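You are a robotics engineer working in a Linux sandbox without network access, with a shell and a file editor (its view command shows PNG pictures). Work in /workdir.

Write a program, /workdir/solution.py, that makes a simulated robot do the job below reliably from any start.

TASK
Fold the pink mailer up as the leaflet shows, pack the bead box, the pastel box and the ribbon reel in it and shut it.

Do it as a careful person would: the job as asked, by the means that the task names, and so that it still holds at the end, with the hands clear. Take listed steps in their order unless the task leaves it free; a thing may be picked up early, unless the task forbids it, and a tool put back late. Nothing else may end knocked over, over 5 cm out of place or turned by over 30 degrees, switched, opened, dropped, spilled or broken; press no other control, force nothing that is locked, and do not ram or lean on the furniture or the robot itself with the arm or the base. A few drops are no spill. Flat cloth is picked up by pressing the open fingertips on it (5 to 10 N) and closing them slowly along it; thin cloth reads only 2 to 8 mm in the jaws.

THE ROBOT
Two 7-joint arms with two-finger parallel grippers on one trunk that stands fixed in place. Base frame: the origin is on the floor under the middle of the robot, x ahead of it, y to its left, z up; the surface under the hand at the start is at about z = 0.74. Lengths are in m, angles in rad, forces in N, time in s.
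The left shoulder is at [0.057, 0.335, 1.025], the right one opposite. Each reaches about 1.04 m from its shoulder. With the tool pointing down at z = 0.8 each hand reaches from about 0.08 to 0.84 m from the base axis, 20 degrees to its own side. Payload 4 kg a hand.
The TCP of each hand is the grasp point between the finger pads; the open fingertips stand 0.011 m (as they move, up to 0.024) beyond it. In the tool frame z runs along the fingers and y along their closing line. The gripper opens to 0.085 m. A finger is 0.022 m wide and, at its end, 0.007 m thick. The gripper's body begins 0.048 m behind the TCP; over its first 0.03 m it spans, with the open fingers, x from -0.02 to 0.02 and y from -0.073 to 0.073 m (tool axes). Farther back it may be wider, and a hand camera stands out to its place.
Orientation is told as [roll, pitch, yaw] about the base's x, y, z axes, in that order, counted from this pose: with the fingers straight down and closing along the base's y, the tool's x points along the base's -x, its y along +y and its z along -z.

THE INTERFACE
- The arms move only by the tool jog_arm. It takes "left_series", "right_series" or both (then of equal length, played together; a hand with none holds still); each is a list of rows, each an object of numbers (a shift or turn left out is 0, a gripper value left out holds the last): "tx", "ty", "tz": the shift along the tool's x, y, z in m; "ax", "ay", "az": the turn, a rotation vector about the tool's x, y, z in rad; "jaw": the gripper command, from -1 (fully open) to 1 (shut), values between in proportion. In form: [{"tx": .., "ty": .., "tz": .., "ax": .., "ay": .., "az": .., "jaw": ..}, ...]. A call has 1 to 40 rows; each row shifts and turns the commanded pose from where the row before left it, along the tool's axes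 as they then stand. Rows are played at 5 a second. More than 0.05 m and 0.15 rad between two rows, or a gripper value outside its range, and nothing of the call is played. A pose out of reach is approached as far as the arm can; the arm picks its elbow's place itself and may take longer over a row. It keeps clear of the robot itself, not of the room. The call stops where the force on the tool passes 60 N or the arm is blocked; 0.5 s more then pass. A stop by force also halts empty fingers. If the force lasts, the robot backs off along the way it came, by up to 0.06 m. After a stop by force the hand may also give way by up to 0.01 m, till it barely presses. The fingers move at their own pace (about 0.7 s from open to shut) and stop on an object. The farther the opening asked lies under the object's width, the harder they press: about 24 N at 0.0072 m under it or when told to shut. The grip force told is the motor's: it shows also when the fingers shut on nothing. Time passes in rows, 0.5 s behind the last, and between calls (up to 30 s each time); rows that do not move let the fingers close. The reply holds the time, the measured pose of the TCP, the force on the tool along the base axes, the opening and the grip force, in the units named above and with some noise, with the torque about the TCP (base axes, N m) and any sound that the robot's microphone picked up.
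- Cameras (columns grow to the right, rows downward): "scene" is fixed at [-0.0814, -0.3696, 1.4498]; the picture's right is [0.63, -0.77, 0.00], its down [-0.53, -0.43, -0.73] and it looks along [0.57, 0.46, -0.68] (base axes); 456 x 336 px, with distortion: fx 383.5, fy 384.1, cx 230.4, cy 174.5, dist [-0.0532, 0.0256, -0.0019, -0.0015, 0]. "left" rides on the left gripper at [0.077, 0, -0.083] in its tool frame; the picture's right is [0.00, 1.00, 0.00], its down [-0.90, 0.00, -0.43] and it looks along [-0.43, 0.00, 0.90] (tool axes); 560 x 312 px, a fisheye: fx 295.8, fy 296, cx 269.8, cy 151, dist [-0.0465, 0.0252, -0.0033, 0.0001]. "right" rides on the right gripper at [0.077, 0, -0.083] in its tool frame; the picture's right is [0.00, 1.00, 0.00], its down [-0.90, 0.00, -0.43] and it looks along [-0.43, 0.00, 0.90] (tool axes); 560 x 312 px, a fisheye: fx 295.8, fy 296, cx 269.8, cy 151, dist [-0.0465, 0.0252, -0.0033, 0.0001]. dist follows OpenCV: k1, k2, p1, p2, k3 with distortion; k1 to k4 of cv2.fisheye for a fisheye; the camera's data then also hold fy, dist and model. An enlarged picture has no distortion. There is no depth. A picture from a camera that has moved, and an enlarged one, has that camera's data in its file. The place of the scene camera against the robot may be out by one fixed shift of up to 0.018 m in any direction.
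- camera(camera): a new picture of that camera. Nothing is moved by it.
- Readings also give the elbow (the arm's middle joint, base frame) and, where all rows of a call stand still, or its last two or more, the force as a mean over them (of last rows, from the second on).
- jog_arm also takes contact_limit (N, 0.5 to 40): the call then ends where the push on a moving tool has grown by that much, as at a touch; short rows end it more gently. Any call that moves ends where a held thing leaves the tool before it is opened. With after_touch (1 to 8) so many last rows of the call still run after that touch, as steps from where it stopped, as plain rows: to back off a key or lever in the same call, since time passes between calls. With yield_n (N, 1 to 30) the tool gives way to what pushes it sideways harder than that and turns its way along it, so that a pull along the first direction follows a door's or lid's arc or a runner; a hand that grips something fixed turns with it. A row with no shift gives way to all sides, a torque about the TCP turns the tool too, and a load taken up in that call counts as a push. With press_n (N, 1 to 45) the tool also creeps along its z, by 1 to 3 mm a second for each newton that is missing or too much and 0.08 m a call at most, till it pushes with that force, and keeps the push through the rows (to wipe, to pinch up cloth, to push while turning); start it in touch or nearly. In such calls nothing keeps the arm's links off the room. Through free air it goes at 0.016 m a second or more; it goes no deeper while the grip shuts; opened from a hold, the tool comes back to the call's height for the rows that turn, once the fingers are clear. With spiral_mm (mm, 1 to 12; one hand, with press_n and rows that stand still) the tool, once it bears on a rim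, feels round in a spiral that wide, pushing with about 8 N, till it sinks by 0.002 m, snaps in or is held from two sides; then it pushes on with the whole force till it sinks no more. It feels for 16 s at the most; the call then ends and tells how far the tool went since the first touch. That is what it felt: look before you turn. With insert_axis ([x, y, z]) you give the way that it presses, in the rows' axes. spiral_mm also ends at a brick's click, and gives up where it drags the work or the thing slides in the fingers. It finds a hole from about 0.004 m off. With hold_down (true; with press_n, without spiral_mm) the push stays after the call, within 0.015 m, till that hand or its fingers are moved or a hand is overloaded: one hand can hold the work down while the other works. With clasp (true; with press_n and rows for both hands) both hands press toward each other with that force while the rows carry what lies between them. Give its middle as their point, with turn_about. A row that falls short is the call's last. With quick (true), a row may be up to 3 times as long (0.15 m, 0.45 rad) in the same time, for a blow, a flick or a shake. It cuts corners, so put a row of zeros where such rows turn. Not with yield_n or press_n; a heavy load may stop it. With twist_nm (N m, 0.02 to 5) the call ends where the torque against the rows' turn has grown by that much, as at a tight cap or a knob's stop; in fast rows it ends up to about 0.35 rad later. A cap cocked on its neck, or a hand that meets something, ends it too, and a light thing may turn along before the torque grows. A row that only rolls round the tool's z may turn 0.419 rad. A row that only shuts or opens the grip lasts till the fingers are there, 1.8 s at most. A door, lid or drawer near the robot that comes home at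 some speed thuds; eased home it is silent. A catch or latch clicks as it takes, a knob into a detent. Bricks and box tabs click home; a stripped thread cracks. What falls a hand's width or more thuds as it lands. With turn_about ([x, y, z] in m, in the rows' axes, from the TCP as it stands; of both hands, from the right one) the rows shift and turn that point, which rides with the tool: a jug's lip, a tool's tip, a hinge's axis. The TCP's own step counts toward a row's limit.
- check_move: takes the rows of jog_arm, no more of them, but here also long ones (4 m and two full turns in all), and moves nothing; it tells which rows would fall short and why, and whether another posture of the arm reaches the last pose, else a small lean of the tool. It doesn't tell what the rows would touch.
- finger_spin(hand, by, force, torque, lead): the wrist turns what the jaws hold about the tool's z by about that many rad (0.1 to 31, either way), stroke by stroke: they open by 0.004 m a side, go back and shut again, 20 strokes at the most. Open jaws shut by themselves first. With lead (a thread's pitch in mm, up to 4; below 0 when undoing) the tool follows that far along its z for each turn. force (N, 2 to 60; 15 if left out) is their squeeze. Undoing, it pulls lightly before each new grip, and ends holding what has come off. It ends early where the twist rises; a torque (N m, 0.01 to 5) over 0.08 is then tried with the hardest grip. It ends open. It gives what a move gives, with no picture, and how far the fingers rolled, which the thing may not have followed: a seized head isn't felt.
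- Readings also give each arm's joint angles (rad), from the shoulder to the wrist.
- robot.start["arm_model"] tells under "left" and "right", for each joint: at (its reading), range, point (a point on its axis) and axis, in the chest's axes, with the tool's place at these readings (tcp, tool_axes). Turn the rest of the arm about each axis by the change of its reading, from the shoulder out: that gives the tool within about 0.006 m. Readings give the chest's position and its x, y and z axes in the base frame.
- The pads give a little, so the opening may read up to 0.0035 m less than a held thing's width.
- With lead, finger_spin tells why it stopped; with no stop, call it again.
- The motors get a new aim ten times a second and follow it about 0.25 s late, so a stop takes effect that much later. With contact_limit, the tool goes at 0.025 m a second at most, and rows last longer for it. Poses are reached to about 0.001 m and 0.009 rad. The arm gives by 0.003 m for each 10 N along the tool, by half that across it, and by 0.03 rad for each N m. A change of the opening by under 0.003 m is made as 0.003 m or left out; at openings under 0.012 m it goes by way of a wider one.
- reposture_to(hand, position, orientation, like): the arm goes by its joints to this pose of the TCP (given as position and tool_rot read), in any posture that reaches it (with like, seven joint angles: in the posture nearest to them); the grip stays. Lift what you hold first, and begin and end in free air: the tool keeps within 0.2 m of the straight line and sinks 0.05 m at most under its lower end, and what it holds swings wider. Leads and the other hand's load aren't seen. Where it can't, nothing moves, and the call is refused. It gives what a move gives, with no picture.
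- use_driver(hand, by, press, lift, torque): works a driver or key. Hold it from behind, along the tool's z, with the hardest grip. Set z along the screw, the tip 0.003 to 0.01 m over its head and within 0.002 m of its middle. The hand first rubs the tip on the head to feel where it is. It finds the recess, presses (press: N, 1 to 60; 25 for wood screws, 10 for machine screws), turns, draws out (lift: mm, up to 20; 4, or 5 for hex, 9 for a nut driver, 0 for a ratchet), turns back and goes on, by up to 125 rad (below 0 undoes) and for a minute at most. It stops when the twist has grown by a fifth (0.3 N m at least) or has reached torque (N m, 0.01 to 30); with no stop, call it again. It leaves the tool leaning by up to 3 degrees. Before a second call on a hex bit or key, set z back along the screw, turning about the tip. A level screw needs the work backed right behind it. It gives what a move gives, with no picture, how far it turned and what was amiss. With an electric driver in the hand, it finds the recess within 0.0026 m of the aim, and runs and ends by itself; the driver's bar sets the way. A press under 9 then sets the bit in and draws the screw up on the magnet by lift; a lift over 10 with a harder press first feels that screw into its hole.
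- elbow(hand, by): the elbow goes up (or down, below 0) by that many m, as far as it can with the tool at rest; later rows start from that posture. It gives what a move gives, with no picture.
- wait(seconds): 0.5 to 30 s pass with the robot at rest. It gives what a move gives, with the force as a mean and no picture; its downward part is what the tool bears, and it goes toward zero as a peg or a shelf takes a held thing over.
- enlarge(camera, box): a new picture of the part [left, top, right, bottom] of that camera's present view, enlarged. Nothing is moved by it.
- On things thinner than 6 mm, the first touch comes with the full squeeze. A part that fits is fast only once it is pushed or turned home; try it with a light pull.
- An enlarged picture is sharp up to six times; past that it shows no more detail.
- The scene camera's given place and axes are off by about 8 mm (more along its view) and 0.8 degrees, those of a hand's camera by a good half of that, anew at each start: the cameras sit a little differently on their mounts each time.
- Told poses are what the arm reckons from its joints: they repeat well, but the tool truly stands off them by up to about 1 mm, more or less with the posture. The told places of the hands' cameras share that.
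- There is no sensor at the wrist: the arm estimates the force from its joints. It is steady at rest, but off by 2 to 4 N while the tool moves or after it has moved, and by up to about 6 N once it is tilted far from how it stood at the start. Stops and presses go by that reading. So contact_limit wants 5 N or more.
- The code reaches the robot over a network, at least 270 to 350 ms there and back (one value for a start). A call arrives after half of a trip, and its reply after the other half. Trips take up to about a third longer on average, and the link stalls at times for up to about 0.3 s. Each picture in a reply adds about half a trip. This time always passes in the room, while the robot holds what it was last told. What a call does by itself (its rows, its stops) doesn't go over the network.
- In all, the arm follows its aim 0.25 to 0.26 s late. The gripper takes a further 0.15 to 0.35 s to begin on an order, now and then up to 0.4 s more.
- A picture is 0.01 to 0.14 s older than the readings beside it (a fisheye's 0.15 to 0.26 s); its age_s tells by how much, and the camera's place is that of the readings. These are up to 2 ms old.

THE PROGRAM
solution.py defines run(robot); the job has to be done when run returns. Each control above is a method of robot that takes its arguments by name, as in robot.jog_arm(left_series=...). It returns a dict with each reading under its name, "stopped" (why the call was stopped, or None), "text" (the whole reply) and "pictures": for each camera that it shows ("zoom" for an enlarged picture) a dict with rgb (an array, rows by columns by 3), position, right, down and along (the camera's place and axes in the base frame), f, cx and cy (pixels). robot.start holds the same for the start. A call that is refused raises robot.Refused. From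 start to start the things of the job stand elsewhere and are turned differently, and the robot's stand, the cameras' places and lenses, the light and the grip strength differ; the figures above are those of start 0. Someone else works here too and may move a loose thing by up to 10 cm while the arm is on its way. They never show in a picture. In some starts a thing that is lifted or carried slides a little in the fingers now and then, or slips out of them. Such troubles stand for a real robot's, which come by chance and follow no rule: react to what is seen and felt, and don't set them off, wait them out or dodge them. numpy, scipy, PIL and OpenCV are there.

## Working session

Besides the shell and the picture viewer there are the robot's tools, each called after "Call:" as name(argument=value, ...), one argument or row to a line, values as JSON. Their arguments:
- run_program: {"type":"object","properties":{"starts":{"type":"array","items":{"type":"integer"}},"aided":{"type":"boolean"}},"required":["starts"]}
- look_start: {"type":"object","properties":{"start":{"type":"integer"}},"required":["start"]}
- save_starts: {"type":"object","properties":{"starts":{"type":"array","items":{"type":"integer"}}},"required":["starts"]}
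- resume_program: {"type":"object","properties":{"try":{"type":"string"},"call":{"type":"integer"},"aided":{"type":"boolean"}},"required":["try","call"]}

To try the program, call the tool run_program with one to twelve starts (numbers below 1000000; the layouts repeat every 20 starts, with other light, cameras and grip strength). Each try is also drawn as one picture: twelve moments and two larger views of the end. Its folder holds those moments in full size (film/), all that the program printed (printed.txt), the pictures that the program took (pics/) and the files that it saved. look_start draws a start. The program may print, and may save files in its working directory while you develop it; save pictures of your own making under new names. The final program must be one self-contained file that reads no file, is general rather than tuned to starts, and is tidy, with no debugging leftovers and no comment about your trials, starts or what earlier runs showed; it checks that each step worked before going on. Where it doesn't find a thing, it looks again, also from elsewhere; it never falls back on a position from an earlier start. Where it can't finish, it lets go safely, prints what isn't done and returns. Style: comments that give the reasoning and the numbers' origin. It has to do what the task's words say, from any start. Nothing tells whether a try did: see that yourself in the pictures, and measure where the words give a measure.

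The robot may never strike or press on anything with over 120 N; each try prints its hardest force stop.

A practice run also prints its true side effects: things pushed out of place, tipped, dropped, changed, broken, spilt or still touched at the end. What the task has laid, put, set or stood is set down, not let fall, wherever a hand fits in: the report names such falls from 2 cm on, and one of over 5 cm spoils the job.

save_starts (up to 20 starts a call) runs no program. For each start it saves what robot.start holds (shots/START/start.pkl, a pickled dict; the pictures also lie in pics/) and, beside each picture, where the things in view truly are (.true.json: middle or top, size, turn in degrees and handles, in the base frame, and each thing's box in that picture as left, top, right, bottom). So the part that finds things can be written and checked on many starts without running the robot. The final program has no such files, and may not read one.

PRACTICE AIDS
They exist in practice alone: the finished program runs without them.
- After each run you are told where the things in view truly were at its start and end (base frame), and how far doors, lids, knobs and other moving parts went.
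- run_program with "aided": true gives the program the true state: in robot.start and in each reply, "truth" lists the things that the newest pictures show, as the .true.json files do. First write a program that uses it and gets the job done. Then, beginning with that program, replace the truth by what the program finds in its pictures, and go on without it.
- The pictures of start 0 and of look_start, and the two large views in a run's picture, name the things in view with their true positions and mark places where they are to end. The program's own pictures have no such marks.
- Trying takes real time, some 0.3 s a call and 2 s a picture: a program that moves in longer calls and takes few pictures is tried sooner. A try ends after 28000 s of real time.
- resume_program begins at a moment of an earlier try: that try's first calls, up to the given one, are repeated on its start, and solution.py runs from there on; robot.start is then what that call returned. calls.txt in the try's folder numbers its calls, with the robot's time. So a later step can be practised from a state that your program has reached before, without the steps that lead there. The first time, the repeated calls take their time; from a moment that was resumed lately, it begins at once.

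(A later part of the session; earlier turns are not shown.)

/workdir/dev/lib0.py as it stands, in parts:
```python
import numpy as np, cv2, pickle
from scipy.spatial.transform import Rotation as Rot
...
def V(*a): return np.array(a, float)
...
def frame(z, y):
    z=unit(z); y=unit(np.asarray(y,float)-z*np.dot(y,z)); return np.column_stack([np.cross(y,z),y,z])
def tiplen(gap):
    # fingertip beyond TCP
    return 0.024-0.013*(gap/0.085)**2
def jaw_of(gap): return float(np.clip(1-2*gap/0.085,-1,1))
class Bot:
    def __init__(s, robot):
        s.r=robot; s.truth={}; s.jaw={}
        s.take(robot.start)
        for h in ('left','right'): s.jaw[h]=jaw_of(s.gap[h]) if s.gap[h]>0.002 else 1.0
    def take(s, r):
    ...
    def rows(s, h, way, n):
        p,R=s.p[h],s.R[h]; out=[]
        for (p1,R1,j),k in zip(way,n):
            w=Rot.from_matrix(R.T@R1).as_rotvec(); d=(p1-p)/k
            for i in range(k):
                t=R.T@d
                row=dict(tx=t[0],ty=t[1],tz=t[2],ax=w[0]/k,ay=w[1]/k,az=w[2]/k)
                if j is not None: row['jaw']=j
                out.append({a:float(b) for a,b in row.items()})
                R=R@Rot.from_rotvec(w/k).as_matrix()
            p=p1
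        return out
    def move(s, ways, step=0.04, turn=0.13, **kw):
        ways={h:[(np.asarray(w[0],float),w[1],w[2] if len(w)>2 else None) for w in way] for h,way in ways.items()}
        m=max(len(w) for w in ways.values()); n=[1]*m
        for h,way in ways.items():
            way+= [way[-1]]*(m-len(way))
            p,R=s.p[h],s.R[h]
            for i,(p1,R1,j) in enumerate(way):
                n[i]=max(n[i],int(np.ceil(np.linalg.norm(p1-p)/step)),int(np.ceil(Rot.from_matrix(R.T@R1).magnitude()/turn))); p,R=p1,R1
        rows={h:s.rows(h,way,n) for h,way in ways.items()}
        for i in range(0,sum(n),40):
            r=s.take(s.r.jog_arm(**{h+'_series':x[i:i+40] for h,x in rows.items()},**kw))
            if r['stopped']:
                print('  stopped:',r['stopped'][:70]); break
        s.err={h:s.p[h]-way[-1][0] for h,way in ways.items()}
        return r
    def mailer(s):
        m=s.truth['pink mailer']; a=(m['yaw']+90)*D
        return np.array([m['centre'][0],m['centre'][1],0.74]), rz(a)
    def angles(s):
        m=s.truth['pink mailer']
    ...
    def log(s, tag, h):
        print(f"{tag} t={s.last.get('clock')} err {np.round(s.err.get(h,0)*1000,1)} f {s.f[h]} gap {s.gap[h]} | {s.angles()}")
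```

```bash
cd /workdir; head -8 $(ls -d runs/* | tail -1)/printed.txt
```

```text
{'right': array([-0.0003,  0.0003, -0.0004]), 'left': array([-0.0006, -0.0001,  0.0002])}
  stopped: stopped in row 5 (right hand): the force on the tool changed by as muc
hold t=6.4 err [-0.1 -0.3  3.4] f [-2.1 -1.7  8.8] gap 0.0 | M [0.406, 0.041, 0.741] y-82.0 t0 | 
a t=8.8 err [-1.  -0.1  0.9] f [-1.5  1.7  5.8] gap 0.0 | M [0.406, 0.041, 0.741] y-82.0 t0 | 
arc 5 t=10.0 err [ 0.9  0.  -1.2] f [-0.3  0.2  2.3] gap 0.0 | M [0.406, 0.041, 0.741] y-82.0 t0 | 
arc 15 t=11.4 err [-0.5  0.2  0. ] f [0.4 0.3 2.5] gap 0.0 | M [0.406, 0.041, 0.741] y-82.0 t0 | 
arc 30 t=13.2 err [ 0.3 -0.3 -0.3] f [0.6 0.4 1.7] gap 0.0 | M [0.406, 0.041, 0.741] y-82.0 t0 | 
arc 45 t=14.7 err [-0.   0.1  0.4] f [1.2 1.3 1.5] gap 0.0 | M [0.406, 0.041, 0.741] y-82.0 t0 | 
```

```bash
cd /workdir
cat > dev/e4.py <<'EOF'
import os,time
def run(robot):
    print(os.getcwd(), time.time(), robot.start['pictures']['scene']['position'])
    b=Bot(robot)
    c,M=b.mailer()
    var=int(abs(c[1])>0.03)
    W=lambda x,y,z: c+M@V(x,y,z)/1000
    def tip(p,R,gap=0): return p-R[:,2]*0.0235
    Rr=M@frame(V(0,np.sin(35*D),-np.cos(35*D)),V(0,1,0))
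    Rl=M@frame(V(0.08,0,-1),V(1,0,0)) if var else M@frame(V(0.03,0,-1),V(0,1,0))
    t=7 if var else 11
    r=b.move({'right':[(tip(W(45,10,60),Rr),Rr,1),(tip(W(45,10,12),Rr),Rr,1)],'left':[(tip(W(-137,30,60),Rl),Rl,1),(tip(W(-137,30,6),Rl),Rl,1)]}); print(b.err)
    r=b.move({'right':[(tip(W(45,10,-10),Rr),Rr,1)]},step=0.003,contact_limit=6)
    b.move({'right':[(b.p['right']-V(0,0,0.005),Rr,1)]}); b.log('hold','right')
    b.take(robot.camera(camera='right'))
    r=b.move({'left':[(tip(W(-137,30,-10),Rl),Rl,1)]},step=0.003,contact_limit=6)
    z0=(b.p['left']+Rl[:,2]*0.0235)[2]*1000-740; print('z0',z0,b.f['left'])
    r=b.move({'left':[(tip(W(-117-t,30,z0-0.2),Rl),Rl,1)]},step=0.004); b.log('a','left')
    L=63.2-5.5
    arc=lambda a:(tip(W(-58.8-t-L*np.cos(a*D),30,z0+L*np.sin(a*D)),Rl),Rl,1)
    for a in (5,15,30,45):
        r=b.move({'left':[arc(a)]},step=0.004); b.log(f'arc {a}','left')
    if b.truth['pink mailer front wall']['now']<20: return
    def push(a,r=45):
        a=a*D; return (tip(W(-58.8-t-r*np.cos(a)-1.5*np.sin(a),30,1.5+r*np.sin(a)-1.5*np.cos(a)),Rl),Rl,1)
    b.move({'left':[(tip(W(-58.8-t-65,30,8),Rl),Rl,1)]},step=0.02); b.log('rel','left')
    b.move({'left':[(tip(W(-58.8-t-50,30,8),Rl),Rl,1),push(90)]},step=0.015); b.log('in','left')
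    b.move({'left':[(tip(W(-58.8-t-50,30,20),Rl),Rl,1)]},step=0.02); b.log('rel','left')
    for a in (120,150,165):
        b.move({'left':[push(90)]+[push(x) for x in range(105,a+1,15)]},step=0.02); b.log(f'in {a}','left')
        b.move({'left':[push(x) for x in range(a-15,89,-15)]+[(tip(W(-58.8-t-40,30,40),Rl),Rl,1)]},step=0.02); b.log('rel','left')
    b.take(robot.wait(seconds=4)); b.log('wait','left'); print(time.time())
EOF
cat dev/lib0.py dev/e4.py > solution.py
```

```text
(no output)
```

Call:
run_program(
  starts=[11,4],
  aided=true,
)

```text
start 11: the program ran to its end; ended at 16 s after 10 calls; force stops 0; side effects: order box is still touched; picture: runs/009_start11/film.png
truly, at the start (base frame, m): pink mailer middle [0.406, 0.041, 0.741], turned -82.0 degrees; bead box middle [0.427, -0.313, 0.749], turned 42.0 degrees; pink mailer inside top [0.41, 0.041, 0.743], turned -82.0 degrees; pastel box middle [0.556, 0.334, 0.748], turned -3.0 degrees; ribbon reel middle [0.589, -0.267, 0.749], turned 51.0 degrees; pink mailer left back ear middle [0.479, 0.168, 0.741], turned to 0.0 degrees (shut 90.0, open 0.0); pink mailer left lid wing middle [0.57, 0.169, 0.741], turned to 0.0 degrees (shut 90.0, open 0.0); pink mailer left outer wall middle [0.389, 0.165, 0.741], turned to -0.0 degrees (shut 90.0, open 0.0); pink mailer left wall top middle [0.385, 0.199, 0.741], turned to 0.0 degrees (shut 90.0, open 0.0); pink mailer left inner wall middle [0.38, 0.233, 0.741], turned to 0.0 degrees (shut 90.0, open 0.0); pink mailer back wall middle [0.495, 0.053, 0.741], turned to -0.0 degrees (shut 90.0, open 0.0); pink mailer lid middle [0.584, 0.064, 0.741], turned to -0.0 degrees (shut 90.0, open 0.0); pink mailer tuck flap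 middle [0.668, 0.076, 0.741], turned to -0.0 degrees (shut 90.0, open 0.0); pink mailer right inner wall middle [0.431, -0.152, 0.741], turned to 0.0 degrees (shut 90.0, open 0.0); pink mailer left front ear middle [0.302, 0.144, 0.741], turned to -0.0 degrees (shut 90.0, open 0.0); pink mailer right wall top middle [0.427, -0.118, 0.741], turned to 0.0 degrees (shut 90.0, open 0.0)
truly, at the end (base frame, m): pink mailer middle [0.406, 0.041, 0.741], turned -82.0 degrees; bead box middle [0.427, -0.313, 0.749], turned 42.0 degrees; pink mailer inside top [0.41, 0.042, 0.743], turned -82.0 degrees; pastel box middle [0.556, 0.334, 0.748], turned -3.0 degrees; ribbon reel middle [0.589, -0.267, 0.749], turned 51.0 degrees; pink mailer back wall middle [0.496, 0.053, 0.741], turned to 0.0 degrees (shut 90.0, open 0.0); pink mailer front wall middle [0.316, 0.029, 0.742], turned to -0.0 degrees (shut 90.0, open 0.0); pink mailer left front ear middle [0.302, 0.145, 0.742], turned to 0.0 degrees (shut 90.0, open 0.0); pink mailer right back ear middle [0.509, -0.062, 0.742], turned to 0.0 degrees (shut 90.0, open 0.0); pink mailer left back ear middle [0.479, 0.168, 0.742], turned to 0.0 degrees (shut 90.0, open 0.0); pink mailer right outer wall middle [0.422, -0.083, 0.742], turned to 0.0 degrees (shut 90.0, open 0.0); pink mailer lid middle [0.584, 0.065, 0.741], turned to -0.0 degrees (shut 90.0, open 0.0); pink mailer left outer wall middle [0.389, 0.165, 0.742], turned to 0.0 degrees (shut 90.0, open 0.0); pink mailer right front ear middle [0.333, -0.086, 0.742], turned to 0.0 degrees (shut 90.0, open 0.0); pink mailer right wall top middle [0.427, -0.117, 0.742], turned to -0.0 degrees (shut 90.0, open 0.0); pink mailer right lid wing middle [0.598, -0.04, 0.742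], turned to 0.0 degrees (shut 90.0, open 0.0)
truly, parts that move: pink mailer left back ear turns from 90 (shut) to 0 (open) degrees: 0 at the start, 0 to 0 on the way, 0 at the end; pink mailer left lid wing turns from 90 (shut) to 0 (open) degrees: 0 at the start, 0 to 0 on the way, 0 at the end; pink mailer left outer wall turns from 90 (shut) to 0 (open) degrees: -0 at the start, -0 to -0 on the way, 0 at the end; pink mailer left wall top turns from 90 (shut) to 0 (open) degrees: 0 at the start, 0 to 0 on the way, -0 at the end; pink mailer left inner wall turns from 90 (shut) to 0 (open) degrees: 0 at the start, 0 to 0 on the way, 0 at the end; pink mailer back wall turns from 90 (shut) to 0 (open) degrees: -0 at the start, -0 to -0 on the way, 0 at the end; pink mailer lid turns from 90 (shut) to 0 (open) degrees: -0 at the start, -0 to -0 on the way, -0 at the end; pink mailer tuck flap turns from 90 (shut) to 0 (open) degrees: -0 at the start, -0 to -0 on the way, -0 at the end
/workdir/runs/009_start11 1798189503.2098901 [0.24   0.6846 1.3589]
{'right': array([-0.0004,  0.0006,  0.0003]), 'left': array([-0.0004, -0.0001, -0.0005])}
  stopped: stopped in row 5 (right hand): the force on the tool changed by as muc
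hold t=6.4 err [ 0.1 -0.3  4.2] f [-1.5 -2.3  9.8] gap 0.0 | M [0.406, 0.041, 0.741] y-82.0 t0 | 
  stopped: stopped in row 4 (left hand): the force on the tool changed by as much
z0 0.574840954401111 [-0.8  0.8  2.4]
a t=9.9 err [-1.6 -0.2  2.1] f [-3.1 -0.3  7.6] gap 0.0 | M [0.406, 0.041, 0.741] y-82.0 t0 | 
arc 5 t=10.9 err [ 1.   0.3 -1.9] f [ 0.2 -0.1  1.9] gap 0.0 | M [0.406, 0.041, 0.742] y-82.0 t0 | 
arc 15 t=12.3 err [1.3 0.2 0.5] f [ 0.6 -0.5  1.6] gap 0.0 | M [0.406, 0.041, 0.741] y-82.0 t0 | 
arc 30 t=13.9 err [-0.5 -0.1 -1. ] f [ 0.9 -0.2  1.9] gap 0.0 | M [0.406, 0.041, 0.741] y-82.0 t0 | 
arc 45 t=15.6 err [-0.   0.2  0.2] f [0.3 1.7 2.4] gap 0.0 | M [0.406, 0.041, 0.741] y-82.0 t0 |

start 4: the program ran to its end; ended at 16 s after 10 calls; force stops 0; side effects: order box is still touched; picture: runs/009_start4/film.png
truly, at the start (base frame, m): pink mailer middle [0.444, -0.015, 0.741], turned -67.0 degrees; bead box middle [0.739, -0.185, 0.749], turned -23.0 degrees; pink mailer inside top [0.448, -0.014, 0.743], turned -67.0 degrees; pastel box middle [0.543, 0.345, 0.748], turned -25.0 degrees; ribbon reel middle [0.62, -0.25, 0.749], turned 66.0 degrees; pink mailer right inner wall middle [0.521, -0.193, 0.741], turned to 0.0 degrees (shut 90.0, open 0.0); pink mailer right wall top middle [0.508, -0.162, 0.741], turned to 0.0 degrees (shut 90.0, open 0.0); pink mailer left back ear middle [0.48, 0.127, 0.741], turned to 0.0 degrees (shut 90.0, open 0.0); pink mailer left lid wing middle [0.568, 0.153, 0.741], turned to 0.0 degrees (shut 90.0, open 0.0); owl wing middle [0.588, -0.465, 0.745], turned -76.0 degrees; pink mailer left inner wall middle [0.367, 0.163, 0.741], turned to 0.0 degrees (shut 90.0, open 0.0); pink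 mailer left wall top middle [0.381, 0.131, 0.741], turned to 0.0 degrees (shut 90.0, open 0.0); pink mailer right outer wall middle [0.494, -0.13, 0.741], turned to -0.0 degrees (shut 90.0, open 0.0); pink mailer left outer wall middle [0.395, 0.099, 0.741], turned to -0.0 degrees (shut 90.0, open 0.0); pink mailer right front ear middle [0.409, -0.157, 0.741], turned to -0.0 degrees (shut 90.0, open 0.0); pink mailer right back ear middle [0.572, -0.087, 0.741], turned to 0.0 degrees (shut 90.0, open 0.0)
truly, at the end (base frame, m): pink mailer middle [0.45, -0.013, 0.741], turned -67.0 degrees; bead box middle [0.739, -0.185, 0.749], turned -23.0 degrees; pink mailer inside top [0.453, -0.011, 0.743], turned -67.0 degrees; pastel box middle [0.543, 0.345, 0.748], turned -25.0 degrees; ribbon reel middle [0.62, -0.25, 0.749], turned 66.0 degrees; pink mailer back wall middle [0.533, 0.023, 0.741], turned to 0.0 degrees (shut 90.0, open 0.0); pink mailer front wall middle [0.366, -0.048, 0.742], turned to 1.1 degrees (shut 90.0, open 0.0); pink mailer left front ear middle [0.322, 0.059, 0.742], turned to 0.0 degrees (shut 90.0, open 0.0); pink mailer right back ear middle [0.577, -0.085, 0.742], turned to 0.0 degrees (shut 90.0, open 0.0); pink mailer right outer wall middle [0.498, -0.128, 0.742], turned to 0.0 degrees (shut 90.0, open 0.0); pink mailer left back ear middle [0.486, 0.129, 0.742], turned to 0.0 degrees (shut 90.0, open 0.0); pink mailer left outer wall middle [0.401, 0.102, 0.742], turned to 0.0 degrees (shut 90.0, open 0.0); pink mailer lid middle [0.615, 0.057, 0.742], turned to 0.0 degrees (shut 90.0, open 0.0); pink mailer right front ear middle [0.413, -0.155, 0.742], turned to 0.0 degrees (shut 90.0, open 0.0); pink mailer right wall top middle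 [0.512, -0.16, 0.742], turned to 0.0 degrees (shut 90.0, open 0.0); pink mailer left wall top middle [0.387, 0.134, 0.742], turned to -0.0 degrees (shut 90.0, open 0.0)
truly, parts that move: pink mailer right inner wall turns from 90 (shut) to 0 (open) degrees: 0 at the start, 0 to 0 on the way, 0 at the end; pink mailer right wall top turns from 90 (shut) to 0 (open) degrees: 0 at the start, 0 to 0 on the way, 0 at the end; pink mailer left back ear turns from 90 (shut) to 0 (open) degrees: 0 at the start, 0 to 0 on the way, 0 at the end; pink mailer left lid wing turns from 90 (shut) to 0 (open) degrees: 0 at the start, 0 to 0 on the way, 0 at the end; pink mailer left inner wall turns from 90 (shut) to 0 (open) degrees: 0 at the start, 0 to 0 on the way, 0 at the end; pink mailer left wall top turns from 90 (shut) to 0 (open) degrees: 0 at the start, 0 to 0 on the way, -0 at the end; pink mailer right outer wall turns from 90 (shut) to 0 (open) degrees: -0 at the start, -0 to -0 on the way, 0 at the end; pink mailer left outer wall turns from 90 (shut) to 0 (open) degrees: -0 at the start, -0 to -0 on the way, 0 at the end
/workdir/runs/009_start4 1798189499.80867 [ 0.1228 -0.3778  1.537 ]
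{'right': array([-0.0002, -0.0002, -0.0004]), 'left': array([-0.0004,  0.0001,  0.    ])}
  stopped: stopped in row 5 (right hand): the force on the tool changed by as muc
hold t=6.0 err [-0.2 -0.2  4.1] f [ 0.7 -1.1  8.6] gap 0.0 | M [0.444, -0.015, 0.741] y-67.0 t0 | 
  stopped: stopped in row 5 (left hand): the force on the tool changed by as much
z0 0.5105678672243812 [1.1 0.6 1.6]
a t=9.7 err [-0.3 -0.7  0.4] f [-1.9 -1.   2.1] gap 0.0 | M [0.448, -0.014, 0.741] y-67.0 t0 | 
arc 5 t=10.9 err [ 0.4  1.5 -0.4] f [-1.2 -0.1 -1. ] gap 0.0 | M [0.449, -0.013, 0.742] y-67.0 t0 | FW1.1
arc 15 t=12.5 err [ 0.2 -0.6 -0.1] f [0.7 0.4 0.4] gap 0.0 | M [0.45, -0.013, 0.741] y-67.0 t0 | FW1.1
arc 30 t=14.1 err [-0.6 -0.2  0.5] f [ 1.5  1.2 -0.7] gap 0.0 | M [0.45, -0.013, 0.741] y-67.0 t0 | FW1.1
arc 45 t=15.7 err [ 0.4  0.2 -0. ] f [0.1 1.2 0.1] gap 0.0 | M [0.45, -0.013, 0.741] y-67.0 t0 | FW1.1
```

```bash
cd /workdir
python3 - <<'EOF'
s=open('dev/lib0.py').read()
s=s.replace("import numpy as np, cv2, pickle","import numpy as np, cv2, pickle, os, time\nSTART=int(os.getcwd().split('start')[-1].split('_')[0]) if 'start' in os.getcwd() else 0\nVAR=START//20")
s=s.replace("return 0.024-0.013*(gap/0.085)**2","return 0.0236-0.0126*(gap/0.085)**2.6")
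s=s.replace("        s.take(robot.start)\n","        s.take(robot.start); s.cp=dict(s.p); s.cR=dict(s.R); s.err={}\n")
s=s.replace("p,R=s.p[h],s.R[h]","p,R=s.cp[h],s.cR[h]")
s=s.replace("def move(s, ways, step=0.04, turn=0.13, **kw):","def move(s, ways, step=0.04, turn=0.13, free=False, **kw):")
s=s.replace("""        s.err={h:s.p[h]-way[-1][0] for h,way in ways.items()}
""","""        s.err={h:s.p[h]-way[-1][0] for h,way in ways.items()}
        for h,way in ways.items():
            s.cp[h],s.cR[h]=way[-1][0],way[-1][1]
            k=1 if r['stopped'] or 'press_n' in kw else 0.4 if free else 0
            s.cp[h]=s.cp[h]+k*(s.p[h]-s.cp[h]); s.cR[h]=Rot.from_rotvec(k*Rot.from_matrix(s.R[h]@s.cR[h].T).as_rotvec()).as_matrix()@s.cR[h]
""")
s=s.replace("print('  stopped:',r['stopped'][:70]); break","\n                if 'as was asked' not in r['stopped']: print('  stopped:',r['stopped'][:170])\n                break").replace("                \n                if 'as","                if 'as")
s=s.replace("""f"M {m['centre']} y{m['yaw']} t{m['tilt']} | \"""","""f"M {m['centre'][0]*1000:.0f},{m['centre'][1]*1000:.0f},{m['centre'][2]*1000-741:.0f} y{m['yaw']+90:.0f} t{m['tilt']} | \"""")
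s=s.replace(" gap {s.gap[h]} |"," |")
open('dev/lib0.py','w').write(s)
EOF
cat > dev/e4.py <<'EOF'
def run(robot):
    b=Bot(robot)
    c,M=b.mailer()
    W=lambda x,y,z: c+M@V(x,y,z)/1000
    gap,tilt,itf=[(0,0,2.5),(0.04,10,2.5),(0.04,5,4),(0.04,18,2.5)][VAR]
    print(gap,tilt,itf)
    j=jaw_of(gap)
    Rr=M@frame(V(0.3,np.sin(35*D),-np.cos(35*D))*V(-1,1,1),V(0,1,0))
    Rl=M@frame(V(np.sin(tilt*D),0,-np.cos(tilt*D)),V(1,0,0))
    tr=lambda p:(p-Rr[:,2]*0.0236,Rr,1)
    lead=V(0,0.007,0.0236) if gap==0 else V(0,-gap/2,tiplen(gap))
    tl=lambda x,z:(W(x,30,z)-Rl@lead,Rl,j)
    r=b.move({'right':[tr(W(45,20,60)),tr(W(45,20,14))],'left':[tl(-127,60),tl(-127,8)]},free=True); print(b.err,b.gap)
    r=b.move({'right':[tr(W(45,20,-10))]},step=0.003,contact_limit=6)
    b.move({'right':[(b.p['right']-V(0,0,0.007),Rr,1)]}); b.log('hold','right')
    b.take(robot.camera(camera='right'))
    r=b.move({'left':[tl(-127,-10)]},step=0.003,contact_limit=6)
    z0=(b.p['left']+Rl@lead)[2]*1000-740; print('z0',z0,b.f['left'])
    b.move({'left':[tl(-122,z0)]},step=0.003); b.log('0','left')
    b.move({'left':[tl(-122+itf,z0)]},step=0.003); b.log('a','left')
    L=63.2-itf
    arc=lambda a:tl(-58.8-L*np.cos(a*D),z0+L*np.sin(a*D))
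    for a in (2,5,10,20,35):
        r=b.move({'left':[arc(a)]},step=0.003); b.log(f'arc {a}','left')
    if b.truth['pink mailer front wall']['now']<15: return
    b.move({'left':[tl(-130,10)]},step=0.02); b.log('rel','left')
EOF
cat dev/lib0.py dev/e4.py > solution.py
```

```text
(no output)
```

Call:
run_program(
  starts=[11,31,51,71],
  aided=true,
)

```text
start 11: the program ran to its end; ended at 18 s after 12 calls; force stops 0; side effects: order box is still touched; picture: runs/010_start11/film.png
truly, at the start (base frame, m): pink mailer middle [0.406, 0.041, 0.741], turned -82.0 degrees; bead box middle [0.427, -0.313, 0.749], turned 42.0 degrees; pink mailer inside top [0.41, 0.041, 0.743], turned -82.0 degrees; pastel box middle [0.556, 0.334, 0.748], turned -3.0 degrees; ribbon reel middle [0.589, -0.267, 0.749], turned 51.0 degrees; pink mailer left back ear middle [0.479, 0.168, 0.741], turned to 0.0 degrees (shut 90.0, open 0.0); pink mailer left lid wing middle [0.57, 0.169, 0.741], turned to 0.0 degrees (shut 90.0, open 0.0); pink mailer left outer wall middle [0.389, 0.165, 0.741], turned to -0.0 degrees (shut 90.0, open 0.0); pink mailer left wall top middle [0.385, 0.199, 0.741], turned to 0.0 degrees (shut 90.0, open 0.0); pink mailer left inner wall middle [0.38, 0.233, 0.741], turned to 0.0 degrees (shut 90.0, open 0.0); pink mailer back wall middle [0.495, 0.053, 0.741], turned to -0.0 degrees (shut 90.0, open 0.0); pink mailer lid middle [0.584, 0.064, 0.741], turned to -0.0 degrees (shut 90.0, open 0.0); pink mailer tuck flap middle [0.668, 0.076, 0.741], turned to -0.0 degrees (shut 90.0, open 0.0); pink mailer right inner wall middle [0.431, -0.152, 0.741], turned to 0.0 degrees (shut 90.0, open 0.0); pink mailer left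 front ear middle [0.302, 0.144, 0.741], turned to -0.0 degrees (shut 90.0, open 0.0); pink mailer right wall top middle [0.427, -0.118, 0.741], turned to 0.0 degrees (shut 90.0, open 0.0)
truly, at the end (base frame, m): pink mailer middle [0.407, 0.041, 0.741], turned -82.0 degrees; bead box middle [0.427, -0.313, 0.749], turned 42.0 degrees; pink mailer inside top [0.411, 0.042, 0.743], turned -82.0 degrees; pastel box middle [0.556, 0.334, 0.748], turned -3.0 degrees; ribbon reel middle [0.589, -0.267, 0.749], turned 51.0 degrees; pink mailer back wall middle [0.497, 0.053, 0.741], turned to 0.0 degrees (shut 90.0, open 0.0); pink mailer front wall middle [0.318, 0.029, 0.742], turned to 0.4 degrees (shut 90.0, open 0.0); pink mailer left front ear middle [0.304, 0.144, 0.742], turned to 0.0 degrees (shut 90.0, open 0.0); pink mailer left back ear middle [0.48, 0.168, 0.742], turned to 0.0 degrees (shut 90.0, open 0.0); pink mailer left outer wall middle [0.391, 0.165, 0.742], turned to 0.0 degrees (shut 90.0, open 0.0); pink mailer lid middle [0.585, 0.065, 0.742], turned to 0.0 degrees (shut 90.0, open 0.0); pink mailer right back ear middle [0.511, -0.062, 0.742], turned to 0.0 degrees (shut 90.0, open 0.0); pink mailer right outer wall middle [0.424, -0.083, 0.742], turned to 0.0 degrees (shut 90.0, open 0.0); pink mailer right front ear middle [0.335, -0.086, 0.742], turned to 0.0 degrees (shut 90.0, open 0.0); pink mailer left wall top middle [0.386, 0.199, 0.742], turned to -0.0 degrees (shut 90.0, open 0.0); pink mailer left lid wing middle [0.572, 0.169, 0.742], turned to 0.0 degrees (shut 90.0, open 0.0)
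truly, parts that move: pink mailer left back ear turns from 90 (shut) to 0 (open) degrees: 0 at the start, 0 to 0 on the way, 0 at the end; pink mailer left lid wing turns from 90 (shut) to 0 (open) degrees: 0 at the start, 0 to 0 on the way, 0 at the end; pink mailer left outer wall turns from 90 (shut) to 0 (open) degrees: -0 at the start, -0 to -0 on the way, 0 at the end; pink mailer left wall top turns from 90 (shut) to 0 (open) degrees: 0 at the start, 0 to 0 on the way, -0 at the end; pink mailer left inner wall turns from 90 (shut) to 0 (open) degrees: 0 at the start, 0 to 0 on the way, 0 at the end; pink mailer back wall turns from 90 (shut) to 0 (open) degrees: -0 at the start, -0 to 1.4 on the way, 0 at the end; pink mailer lid turns from 90 (shut) to 0 (open) degrees: -0 at the start, -0 to -0 on the way, 0 at the end; pink mailer tuck flap turns from 90 (shut) to 0 (open) degrees: -0 at the start, -0 to -0 on the way, -0 at the end
0 0 2.5
{'right': array([-0.0003,  0.0009, -0.0005]), 'left': array([-0.0007, -0.0001, -0.0006])} {'left': 0.0, 'right': 0.0}
hold t=6.2 err [-0.1 -0.1  5.9] f [-2.4 -3.2 13.8] | M 406,41,0 y8 t0 | 
z0 0.40000000000009095 [-0.2  0.8  2.6]
0 t=9.7 err [ 0.8  0.5 -0.1] f [-0.3  0.   3.5] | M 406,41,0 y8 t0 | 
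a t=10.7 err [-0.3  0.3  0.1] f [-1.5 -0.1  2.6] | M 407,41,1 y8 t0 | 
arc 2 t=11.7 err [ 0.5  0.6 -0.3] f [-1.7  0.5  2.1] | M 407,41,1 y8 t1 | BW0.6
arc 5 t=12.8 err [0.  0.5 0.1] f [-0.7 -0.1  0.8] | M 408,41,2 y8 t1 | BW1.4
arc 10 t=14.0 err [ 1.   0.9 -0.2] f [0.3 0.2 1.5] | M 407,41,0 y8 t0 | 
arc 20 t=15.6 err [1.  0.7 0.1] f [0.4 1.4 2.3] | M 407,41,0 y8 t0 | 
arc 35 t=17.6 err [ 0.8  0.2 -0.3] f [-0.2 -0.4  0.5] | M 407,41,0 y8 t0 |

start 31: the program ran to its end; ended at 19 s after 12 calls; force stops 0; side effects: order box is still touched; picture: runs/010_start31/film.png
truly, at the start (base frame, m): pink mailer middle [0.406, 0.041, 0.741], turned -82.0 degrees; bead box middle [0.427, -0.313, 0.749], turned 42.0 degrees; pink mailer inside top [0.41, 0.041, 0.743], turned -82.0 degrees; pastel box middle [0.556, 0.334, 0.748], turned -3.0 degrees; ribbon reel middle [0.589, -0.267, 0.749], turned 51.0 degrees; pink mailer left back ear middle [0.479, 0.168, 0.741], turned to 0.0 degrees (shut 90.0, open 0.0); pink mailer left lid wing middle [0.57, 0.169, 0.741], turned to 0.0 degrees (shut 90.0, open 0.0); pink mailer left wall top middle [0.385, 0.199, 0.741], turned to 0.0 degrees (shut 90.0, open 0.0); pink mailer left inner wall middle [0.38, 0.233, 0.741], turned to 0.0 degrees (shut 90.0, open 0.0); pink mailer left outer wall middle [0.389, 0.165, 0.741], turned to -0.0 degrees (shut 90.0, open 0.0); pink mailer right inner wall middle [0.431, -0.152, 0.741], turned to 0.0 degrees (shut 90.0, open 0.0); pink mailer right wall top middle [0.427, -0.118, 0.741], turned to 0.0 degrees (shut 90.0, open 0.0); pink mailer back wall middle [0.495, 0.053, 0.741], turned to -0.0 degrees (shut 90.0, open 0.0); pink mailer right back ear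 middle [0.509, -0.063, 0.741], turned to 0.0 degrees (shut 90.0, open 0.0); pink mailer right outer wall middle [0.422, -0.083, 0.741], turned to -0.0 degrees (shut 90.0, open 0.0); pink mailer lid middle [0.584, 0.064, 0.741], turned to -0.0 degrees (shut 90.0, open 0.0)
truly, at the end (base frame, m): pink mailer middle [0.407, 0.041, 0.741], turned -82.0 degrees; bead box middle [0.427, -0.313, 0.749], turned 42.0 degrees; pink mailer inside top [0.411, 0.042, 0.743], turned -82.0 degrees; pastel box middle [0.556, 0.334, 0.748], turned -3.0 degrees; ribbon reel middle [0.589, -0.267, 0.749], turned 51.0 degrees; pink mailer back wall middle [0.497, 0.053, 0.741], turned to 0.0 degrees (shut 90.0, open 0.0); pink mailer front wall middle [0.318, 0.029, 0.742], turned to 0.1 degrees (shut 90.0, open 0.0); pink mailer left front ear middle [0.303, 0.144, 0.742], turned to 0.0 degrees (shut 90.0, open 0.0); pink mailer left back ear middle [0.48, 0.168, 0.742], turned to 0.0 degrees (shut 90.0, open 0.0); pink mailer lid middle [0.585, 0.065, 0.741], turned to -0.0 degrees (shut 90.0, open 0.0); pink mailer right back ear middle [0.511, -0.062, 0.742], turned to 0.0 degrees (shut 90.0, open 0.0); pink mailer left outer wall middle [0.39, 0.165, 0.742], turned to 0.0 degrees (shut 90.0, open 0.0); pink mailer right outer wall middle [0.424, -0.083, 0.742], turned to 0.0 degrees (shut 90.0, open 0.0); pink mailer right front ear middle [0.334, -0.086, 0.742], turned to -0.0 degrees (shut 90.0, open 0.0); pink mailer left wall top middle [0.386, 0.2, 0.742], turned to -0.0 degrees (shut 90.0, open 0.0); pink mailer left lid wing middle [0.572, 0.169, 0.741], turned to 0.0 degrees (shut 90.0, open 0.0)
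truly, parts that move: pink mailer left back ear turns from 90 (shut) to 0 (open) degrees: 0 at the start, 0 to 0 on the way, 0 at the end; pink mailer left lid wing turns from 90 (shut) to 0 (open) degrees: 0 at the start, 0 to 0 on the way, 0 at the end; pink mailer left wall top turns from 90 (shut) to 0 (open) degrees: 0 at the start, 0 to 0 on the way, -0 at the end; pink mailer left inner wall turns from 90 (shut) to 0 (open) degrees: 0 at the start, 0 to 0 on the way, 0 at the end; pink mailer left outer wall turns from 90 (shut) to 0 (open) degrees: -0 at the start, -0 to -0 on the way, 0 at the end; pink mailer right inner wall turns from 90 (shut) to 0 (open) degrees: 0 at the start, 0 to 0 on the way, 0 at the end; pink mailer right wall top turns from 90 (shut) to 0 (open) degrees: 0 at the start, 0 to 0 on the way, 0 at the end; pink mailer back wall turns from 90 (shut) to 0 (open) degrees: -0 at the start, -0 to 0.6 on the way, 0 at the end
0.04 10 2.5
{'right': array([-0.0005, -0.0002,  0.0004]), 'left': array([-0.0004,  0.0002, -0.0002])} {'left': 0.0403, 'right': 0.0}
hold t=6.4 err [0.1 0.2 5.7] f [-2.4 -3.2 14.2] | M 406,41,0 y8 t0 | 
z0 1.333764051312187 [-0.3  1.6  1.4]
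0 t=10.0 err [-0.2  0.3  0.2] f [-0.9  2.1  0.4] | M 406,41,0 y8 t0 | 
a t=11.0 err [-0.8  0.1  0.4] f [-2.5  0.7  0.1] | M 407,41,1 y8 t0 | 
arc 2 t=12.1 err [-0.9  0.2 -0.1] f [-0.9  0.5 -0.3] | M 407,41,1 y8 t1 | BW0.6
arc 5 t=13.3 err [ 0.   0.4 -0.2] f [-0.8  1.1 -0.3] | M 407,41,0 y8 t0 | 
arc 10 t=14.6 err [-0.2 -0.2  0.1] f [-0.6  1.1 -0.7] | M 407,41,0 y8 t0 | 
arc 20 t=16.3 err [-0.1  0.5  0.1] f [-0.7  1.3 -0.1] | M 407,41,0 y8 t0 | 
arc 35 t=18.4 err [-0.3  0.2  0.3] f [-0.5  1.2 -1.3] | M 407,41,0 y8 t0 |

start 51: the program ran to its end; ended at 18 s after 12 calls; force stops 0; side effects: order box is still touched; picture: runs/010_start51/film.png
truly, at the start (base frame, m): pink mailer middle [0.406, 0.041, 0.741], turned -82.0 degrees; bead box middle [0.427, -0.313, 0.749], turned 42.0 degrees; pink mailer inside top [0.41, 0.041, 0.743], turned -82.0 degrees; pastel box middle [0.556, 0.334, 0.748], turned -3.0 degrees; ribbon reel middle [0.589, -0.267, 0.749], turned 51.0 degrees; pink mailer left back ear middle [0.479, 0.168, 0.741], turned to 0.0 degrees (shut 90.0, open 0.0); pink mailer left lid wing middle [0.57, 0.169, 0.741], turned to 0.0 degrees (shut 90.0, open 0.0); pink mailer left outer wall middle [0.389, 0.165, 0.741], turned to -0.0 degrees (shut 90.0, open 0.0); pink mailer left wall top middle [0.385, 0.199, 0.741], turned to 0.0 degrees (shut 90.0, open 0.0); pink mailer back wall middle [0.495, 0.053, 0.741], turned to -0.0 degrees (shut 90.0, open 0.0); pink mailer left inner wall middle [0.38, 0.233, 0.741], turned to 0.0 degrees (shut 90.0, open 0.0); pink mailer lid middle [0.584, 0.064, 0.741], turned to -0.0 degrees (shut 90.0, open 0.0); pink mailer tuck flap middle [0.668, 0.076, 0.741], turned to -0.0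 degrees (shut 90.0, open 0.0); pink mailer left front ear middle [0.302, 0.144, 0.741], turned to -0.0 degrees (shut 90.0, open 0.0); pink mailer right inner wall middle [0.431, -0.152, 0.741], turned to 0.0 degrees (shut 90.0, open 0.0); pink mailer right wall top middle [0.427, -0.118, 0.741], turned to 0.0 degrees (shut 90.0, open 0.0)
truly, at the end (base frame, m): pink mailer middle [0.409, 0.041, 0.741], turned -82.0 degrees; bead box middle [0.427, -0.313, 0.749], turned 42.0 degrees; pink mailer inside top [0.413, 0.042, 0.743], turned -82.0 degrees; pastel box middle [0.556, 0.334, 0.748], turned -3.0 degrees; ribbon reel middle [0.589, -0.267, 0.749], turned 51.0 degrees; pink mailer back wall middle [0.499, 0.053, 0.741], turned to 0.0 degrees (shut 90.0, open 0.0); pink mailer front wall middle [0.319, 0.029, 0.742], turned to 0.6 degrees (shut 90.0, open 0.0); pink mailer left front ear middle [0.305, 0.145, 0.742], turned to 0.0 degrees (shut 90.0, open 0.0); pink mailer left back ear middle [0.482, 0.168, 0.742], turned to 0.0 degrees (shut 90.0, open 0.0); pink mailer left outer wall middle [0.392, 0.165, 0.742], turned to 0.0 degrees (shut 90.0, open 0.0); pink mailer right back ear middle [0.512, -0.062, 0.742], turned to 0.0 degrees (shut 90.0, open 0.0); pink mailer lid middle [0.587, 0.065, 0.742], turned to 0.0 degrees (shut 90.0, open 0.0); pink mailer right outer wall middle [0.425, -0.083, 0.742], turned to 0.0 degrees (shut 90.0, open 0.0); pink mailer right front ear middle [0.336, -0.086, 0.742], turned to -0.0 degrees (shut 90.0, open 0.0); pink mailer left wall top middle [0.388, 0.2, 0.742], turned to -0.0 degrees (shut 90.0, open 0.0); pink mailer left lid wing middle [0.574, 0.169, 0.742], turned to 0.0 degrees (shut 90.0, open 0.0)
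truly, parts that move: pink mailer left back ear turns from 90 (shut) to 0 (open) degrees: 0 at the start, 0 to 0 on the way, 0 at the end; pink mailer left lid wing turns from 90 (shut) to 0 (open) degrees: 0 at the start, 0 to 0 on the way, 0 at the end; pink mailer left outer wall turns from 90 (shut) to 0 (open) degrees: -0 at the start, -0 to -0 on the way, 0 at the end; pink mailer left wall top turns from 90 (shut) to 0 (open) degrees: 0 at the start, 0 to 0 on the way, -0 at the end; pink mailer back wall turns from 90 (shut) to 0 (open) degrees: -0 at the start, -0 to 1.3 on the way, 0 at the end; pink mailer left inner wall turns from 90 (shut) to 0 (open) degrees: 0 at the start, 0 to 0 on the way, 0 at the end; pink mailer lid turns from 90 (shut) to 0 (open) degrees: -0 at the start, -0 to -0 on the way, 0 at the end; pink mailer tuck flap turns from 90 (shut) to 0 (open) degrees: -0 at the start, -0 to -0 on the way, -0 at the end
0.04 5 4
{'right': array([-0.0005,  0.    ,  0.0004]), 'left': array([-0.0003,  0.0006,  0.0003])} {'left': 0.04, 'right': 0.0}
hold t=6.4 err [ 0.  -0.2  5.5] f [-1.9 -1.9 13.8] | M 406,41,0 y8 t0 | 
z0 0.8150944865170686 [-1.7 -1.2 -0.2]
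0 t=10.0 err [-0.2 -0.1  0. ] f [-1.3 -0.5 -1. ] | M 406,41,0 y8 t0 | 
a t=11.2 err [-0.6  0.2  0.4] f [-3.2 -1.5 -1. ] | M 409,41,1 y7 t0 | 
arc 2 t=12.2 err [-0.6  0.  -0.6] f [-2.2 -1.3 -1.4] | M 409,41,1 y7 t0 | 
arc 5 t=13.4 err [-0.7 -0.8  0. ] f [-1.8 -0.9 -3.1] | M 409,41,2 y8 t1 | BW1.3 FW0.7
arc 10 t=14.6 err [-0.  -0.  -0.4] f [-1.6 -0.6  0.2] | M 409,41,0 y8 t0 | FW0.7
arc 20 t=16.2 err [-0.1  0.1  0.2] f [-0.1  1.1 -1.3] | M 409,41,0 y8 t0 | FW0.7
arc 35 t=18.2 err [ 0.1 -0.3 -0.2] f [-1.2  0.1 -0.5] | M 409,41,0 y8 t0 | FW0.6

start 71: the program ran to its end; ended at 18 s after 12 calls; force stops 0; side effects: order box is still touched; picture: runs/010_start71/film.png
truly, at the start (base frame, m): pink mailer middle [0.406, 0.041, 0.741], turned -82.0 degrees; bead box middle [0.427, -0.313, 0.749], turned 42.0 degrees; pink mailer inside top [0.41, 0.041, 0.743], turned -82.0 degrees; pastel box middle [0.556, 0.334, 0.748], turned -3.0 degrees; ribbon reel middle [0.589, -0.267, 0.749], turned 51.0 degrees; pink mailer left back ear middle [0.479, 0.168, 0.741], turned to 0.0 degrees (shut 90.0, open 0.0); pink mailer left lid wing middle [0.57, 0.169, 0.741], turned to 0.0 degrees (shut 90.0, open 0.0); pink mailer left outer wall middle [0.389, 0.165, 0.741], turned to -0.0 degrees (shut 90.0, open 0.0); pink mailer left wall top middle [0.385, 0.199, 0.741], turned to 0.0 degrees (shut 90.0, open 0.0); pink mailer back wall middle [0.495, 0.053, 0.741], turned to -0.0 degrees (shut 90.0, open 0.0); pink mailer lid middle [0.584, 0.064, 0.741], turned to -0.0 degrees (shut 90.0, open 0.0); pink mailer left inner wall middle [0.38, 0.233, 0.741], turned to 0.0 degrees (shut 90.0, open 0.0); pink mailer tuck flap middle [0.668, 0.076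, 0.741], turned to -0.0 degrees (shut 90.0, open 0.0); pink mailer left front ear middle [0.302, 0.144, 0.741], turned to -0.0 degrees (shut 90.0, open 0.0); pink mailer right lid wing middle [0.598, -0.04, 0.741], turned to 0.0 degrees (shut 90.0, open 0.0); pink mailer right inner wall middle [0.431, -0.152, 0.741], turned to 0.0 degrees (shut 90.0, open 0.0)
truly, at the end (base frame, m): pink mailer middle [0.406, 0.041, 0.742], turned -82.0 degrees; bead box middle [0.427, -0.313, 0.749], turned 42.0 degrees; pink mailer inside top [0.41, 0.041, 0.743], turned -82.0 degrees; pastel box middle [0.556, 0.334, 0.748], turned -3.0 degrees; ribbon reel middle [0.589, -0.267, 0.749], turned 51.0 degrees; pink mailer back wall middle [0.496, 0.053, 0.741], turned to 0.0 degrees (shut 90.0, open 0.0); pink mailer front wall middle [0.317, 0.029, 0.742], turned to -0.0 degrees (shut 90.0, open 0.0); pink mailer left front ear middle [0.302, 0.144, 0.742], turned to 0.0 degrees (shut 90.0, open 0.0); pink mailer left back ear middle [0.479, 0.168, 0.742], turned to 0.0 degrees (shut 90.0, open 0.0); pink mailer lid middle [0.584, 0.065, 0.741], turned to -0.0 degrees (shut 90.0, open 0.0); pink mailer right back ear middle [0.51, -0.062, 0.742], turned to 0.0 degrees (shut 90.0, open 0.0); pink mailer left outer wall middle [0.389, 0.165, 0.742], turned to 0.0 degrees (shut 90.0, open 0.0); pink mailer right outer wall middle [0.423, -0.083, 0.742], turned to 0.0 degrees (shut 90.0, open 0.0); pink mailer right front ear middle [0.333, -0.086, 0.742], turned to 0.0 degrees (shut 90.0, open 0.0); pink mailer left lid wing middle [0.57, 0.169, 0.742], turned to 0.0 degrees (shut 90.0, open 0.0); pink mailer left wall top middle [0.385, 0.199, 0.742], turned to -0.0 degrees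 (shut 90.0, open 0.0)
truly, parts that move: pink mailer left back ear turns from 90 (shut) to 0 (open) degrees: 0 at the start, 0 to 0 on the way, 0 at the end; pink mailer left lid wing turns from 90 (shut) to 0 (open) degrees: 0 at the start, 0 to 0 on the way, 0 at the end; pink mailer left outer wall turns from 90 (shut) to 0 (open) degrees: -0 at the start, -0 to -0 on the way, 0 at the end; pink mailer left wall top turns from 90 (shut) to 0 (open) degrees: 0 at the start, 0 to 0 on the way, -0 at the end; pink mailer back wall turns from 90 (shut) to 0 (open) degrees: -0 at the start, -0 to -0 on the way, 0 at the end; pink mailer lid turns from 90 (shut) to 0 (open) degrees: -0 at the start, -0 to -0 on the way, -0 at the end; pink mailer left inner wall turns from 90 (shut) to 0 (open) degrees: 0 at the start, 0 to 0 on the way, 0 at the end; pink mailer tuck flap turns from 90 (shut) to 0 (open) degrees: -0 at the start, -0 to -0 on the way, -0 at the end
0.04 18 2.5
{'right': array([ 0.0002, -0.0002, -0.0009]), 'left': array([-0.0003, -0.    , -0.    ])} {'left': 0.04, 'right': 0.0}
hold t=6.5 err [ 0.3 -0.2  5.6] f [-2.4 -4.  11.9] | M 406,41,0 y8 t0 | 
z0 1.7630030841825146 [ 1.4 -0.8 -0.3]
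0 t=9.8 err [0.2 0.6 0.4] f [ 0.1 -0.4 -0.6] | M 406,41,1 y8 t0 | 
a t=10.8 err [-0.2  0.   1.8] f [-1.1 -1.3  5.1] | M 406,41,0 y8 t0 | 
arc 2 t=11.9 err [0.9 0.5 0.3] f [ 0.  -1.9  1.7] | M 406,41,1 y8 t0 | 
arc 5 t=13.1 err [0.5 0.8 0.2] f [ 0.7 -1.4 -0.3] | M 406,41,1 y8 t0 | 
arc 10 t=14.3 err [0.5 0.4 0.2] f [ 0.2 -1.1 -1.2] | M 406,41,1 y8 t0 | 
arc 20 t=15.9 err [0.6 0.2 0. ] f [ 0.1 -0.5 -0.8] | M 406,41,1 y8 t0 | 
arc 35 t=17.9 err [ 0.7  0.3 -0.2] f [ 0.8 -0.5 -1.1] | M 406,41,1 y8 t0 |
```

```bash
cd /workdir; python3 - <<'EOF'
s=open('dev/lib0.py').read()
s=s.replace("f {s.f[h]} |","fL {s.f['left']} fR {s.f['right']} |")
s=s.replace("    def mailer(s):","""    def press(s,h,n,down=True):
        kw=dict(insert_axis=[float(x) for x in s.cR[h].T@V(0,0,-1)]) if down else {}
        r=s.take(s.r.jog_arm(**{h+'_series':[{}]*3},press_n=n,hold_down=True,**kw)); s.cp[h]=s.p[h].copy(); return r
    def mailer(s):""")
open('dev/lib0.py','w').write(s)
s=open('dev/e4.py').read()
s=s.replace("(0,0,2.5),(0.04,10,2.5),(0.04,5,4),(0.04,18,2.5)","(0,0,3),(0.04,5,3.5)")
s=s.replace("b.move({'right':[(b.p['right']-V(0,0,0.007),Rr,1)]})","b.press('right',15)")
s=s.replace("W(45,20,","W(-25,10,")
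s=s.replace("V(0.3,np.sin(35*D)","V(0.35,np.sin(40*D)")
s=s.replace("""    b.move({'left':[tl(-130,10)]},step=0.02); b.log('rel','left')""","""    b.move({'left':[tl(-130,8)]},step=0.02); b.log('rel','left')
    b.move({'right':[tr(W(-25,10,20)),tr(W(45,-20,20)),tr(W(45,-20,7))]})
    b.move({'right':[tr(W(45,-20,-10))]},step=0.003,contact_limit=6);b.press('right',15)
    if gap: return
    def push(a,r=45):
        a=a*D; return tl(-58.8-r*np.cos(a)-1.5*np.sin(a),1.5+r*np.sin(a)-1.5*np.cos(a))
    b.move({'left':[tl(-110,8),push(60),push(90)]},step=0.015); b.log('in','left')
    b.move({'left':[tl(-115,20)]},step=0.02); b.log('rel','left')
    for a in (120,150,165):
        b.move({'left':[push(90)]+[push(x) for x in range(105,a+1,15)]},step=0.02); b.log(f'in {a}','left')
        b.move({'left':[push(x) for x in range(a-15,89,-15)]+[tl(-100,40)]},step=0.02); b.log('rel','left')
    b.take(robot.wait(seconds=4)); b.log('wait','left')""")
s=s.replace("for a in (2,5,10,20,35)","for a in (2,5,10,20,35,50)")
open('dev/e4.py','w').write(s)
EOF
cat dev/lib0.py dev/e4.py > solution.py
```

```text
(no output)
```

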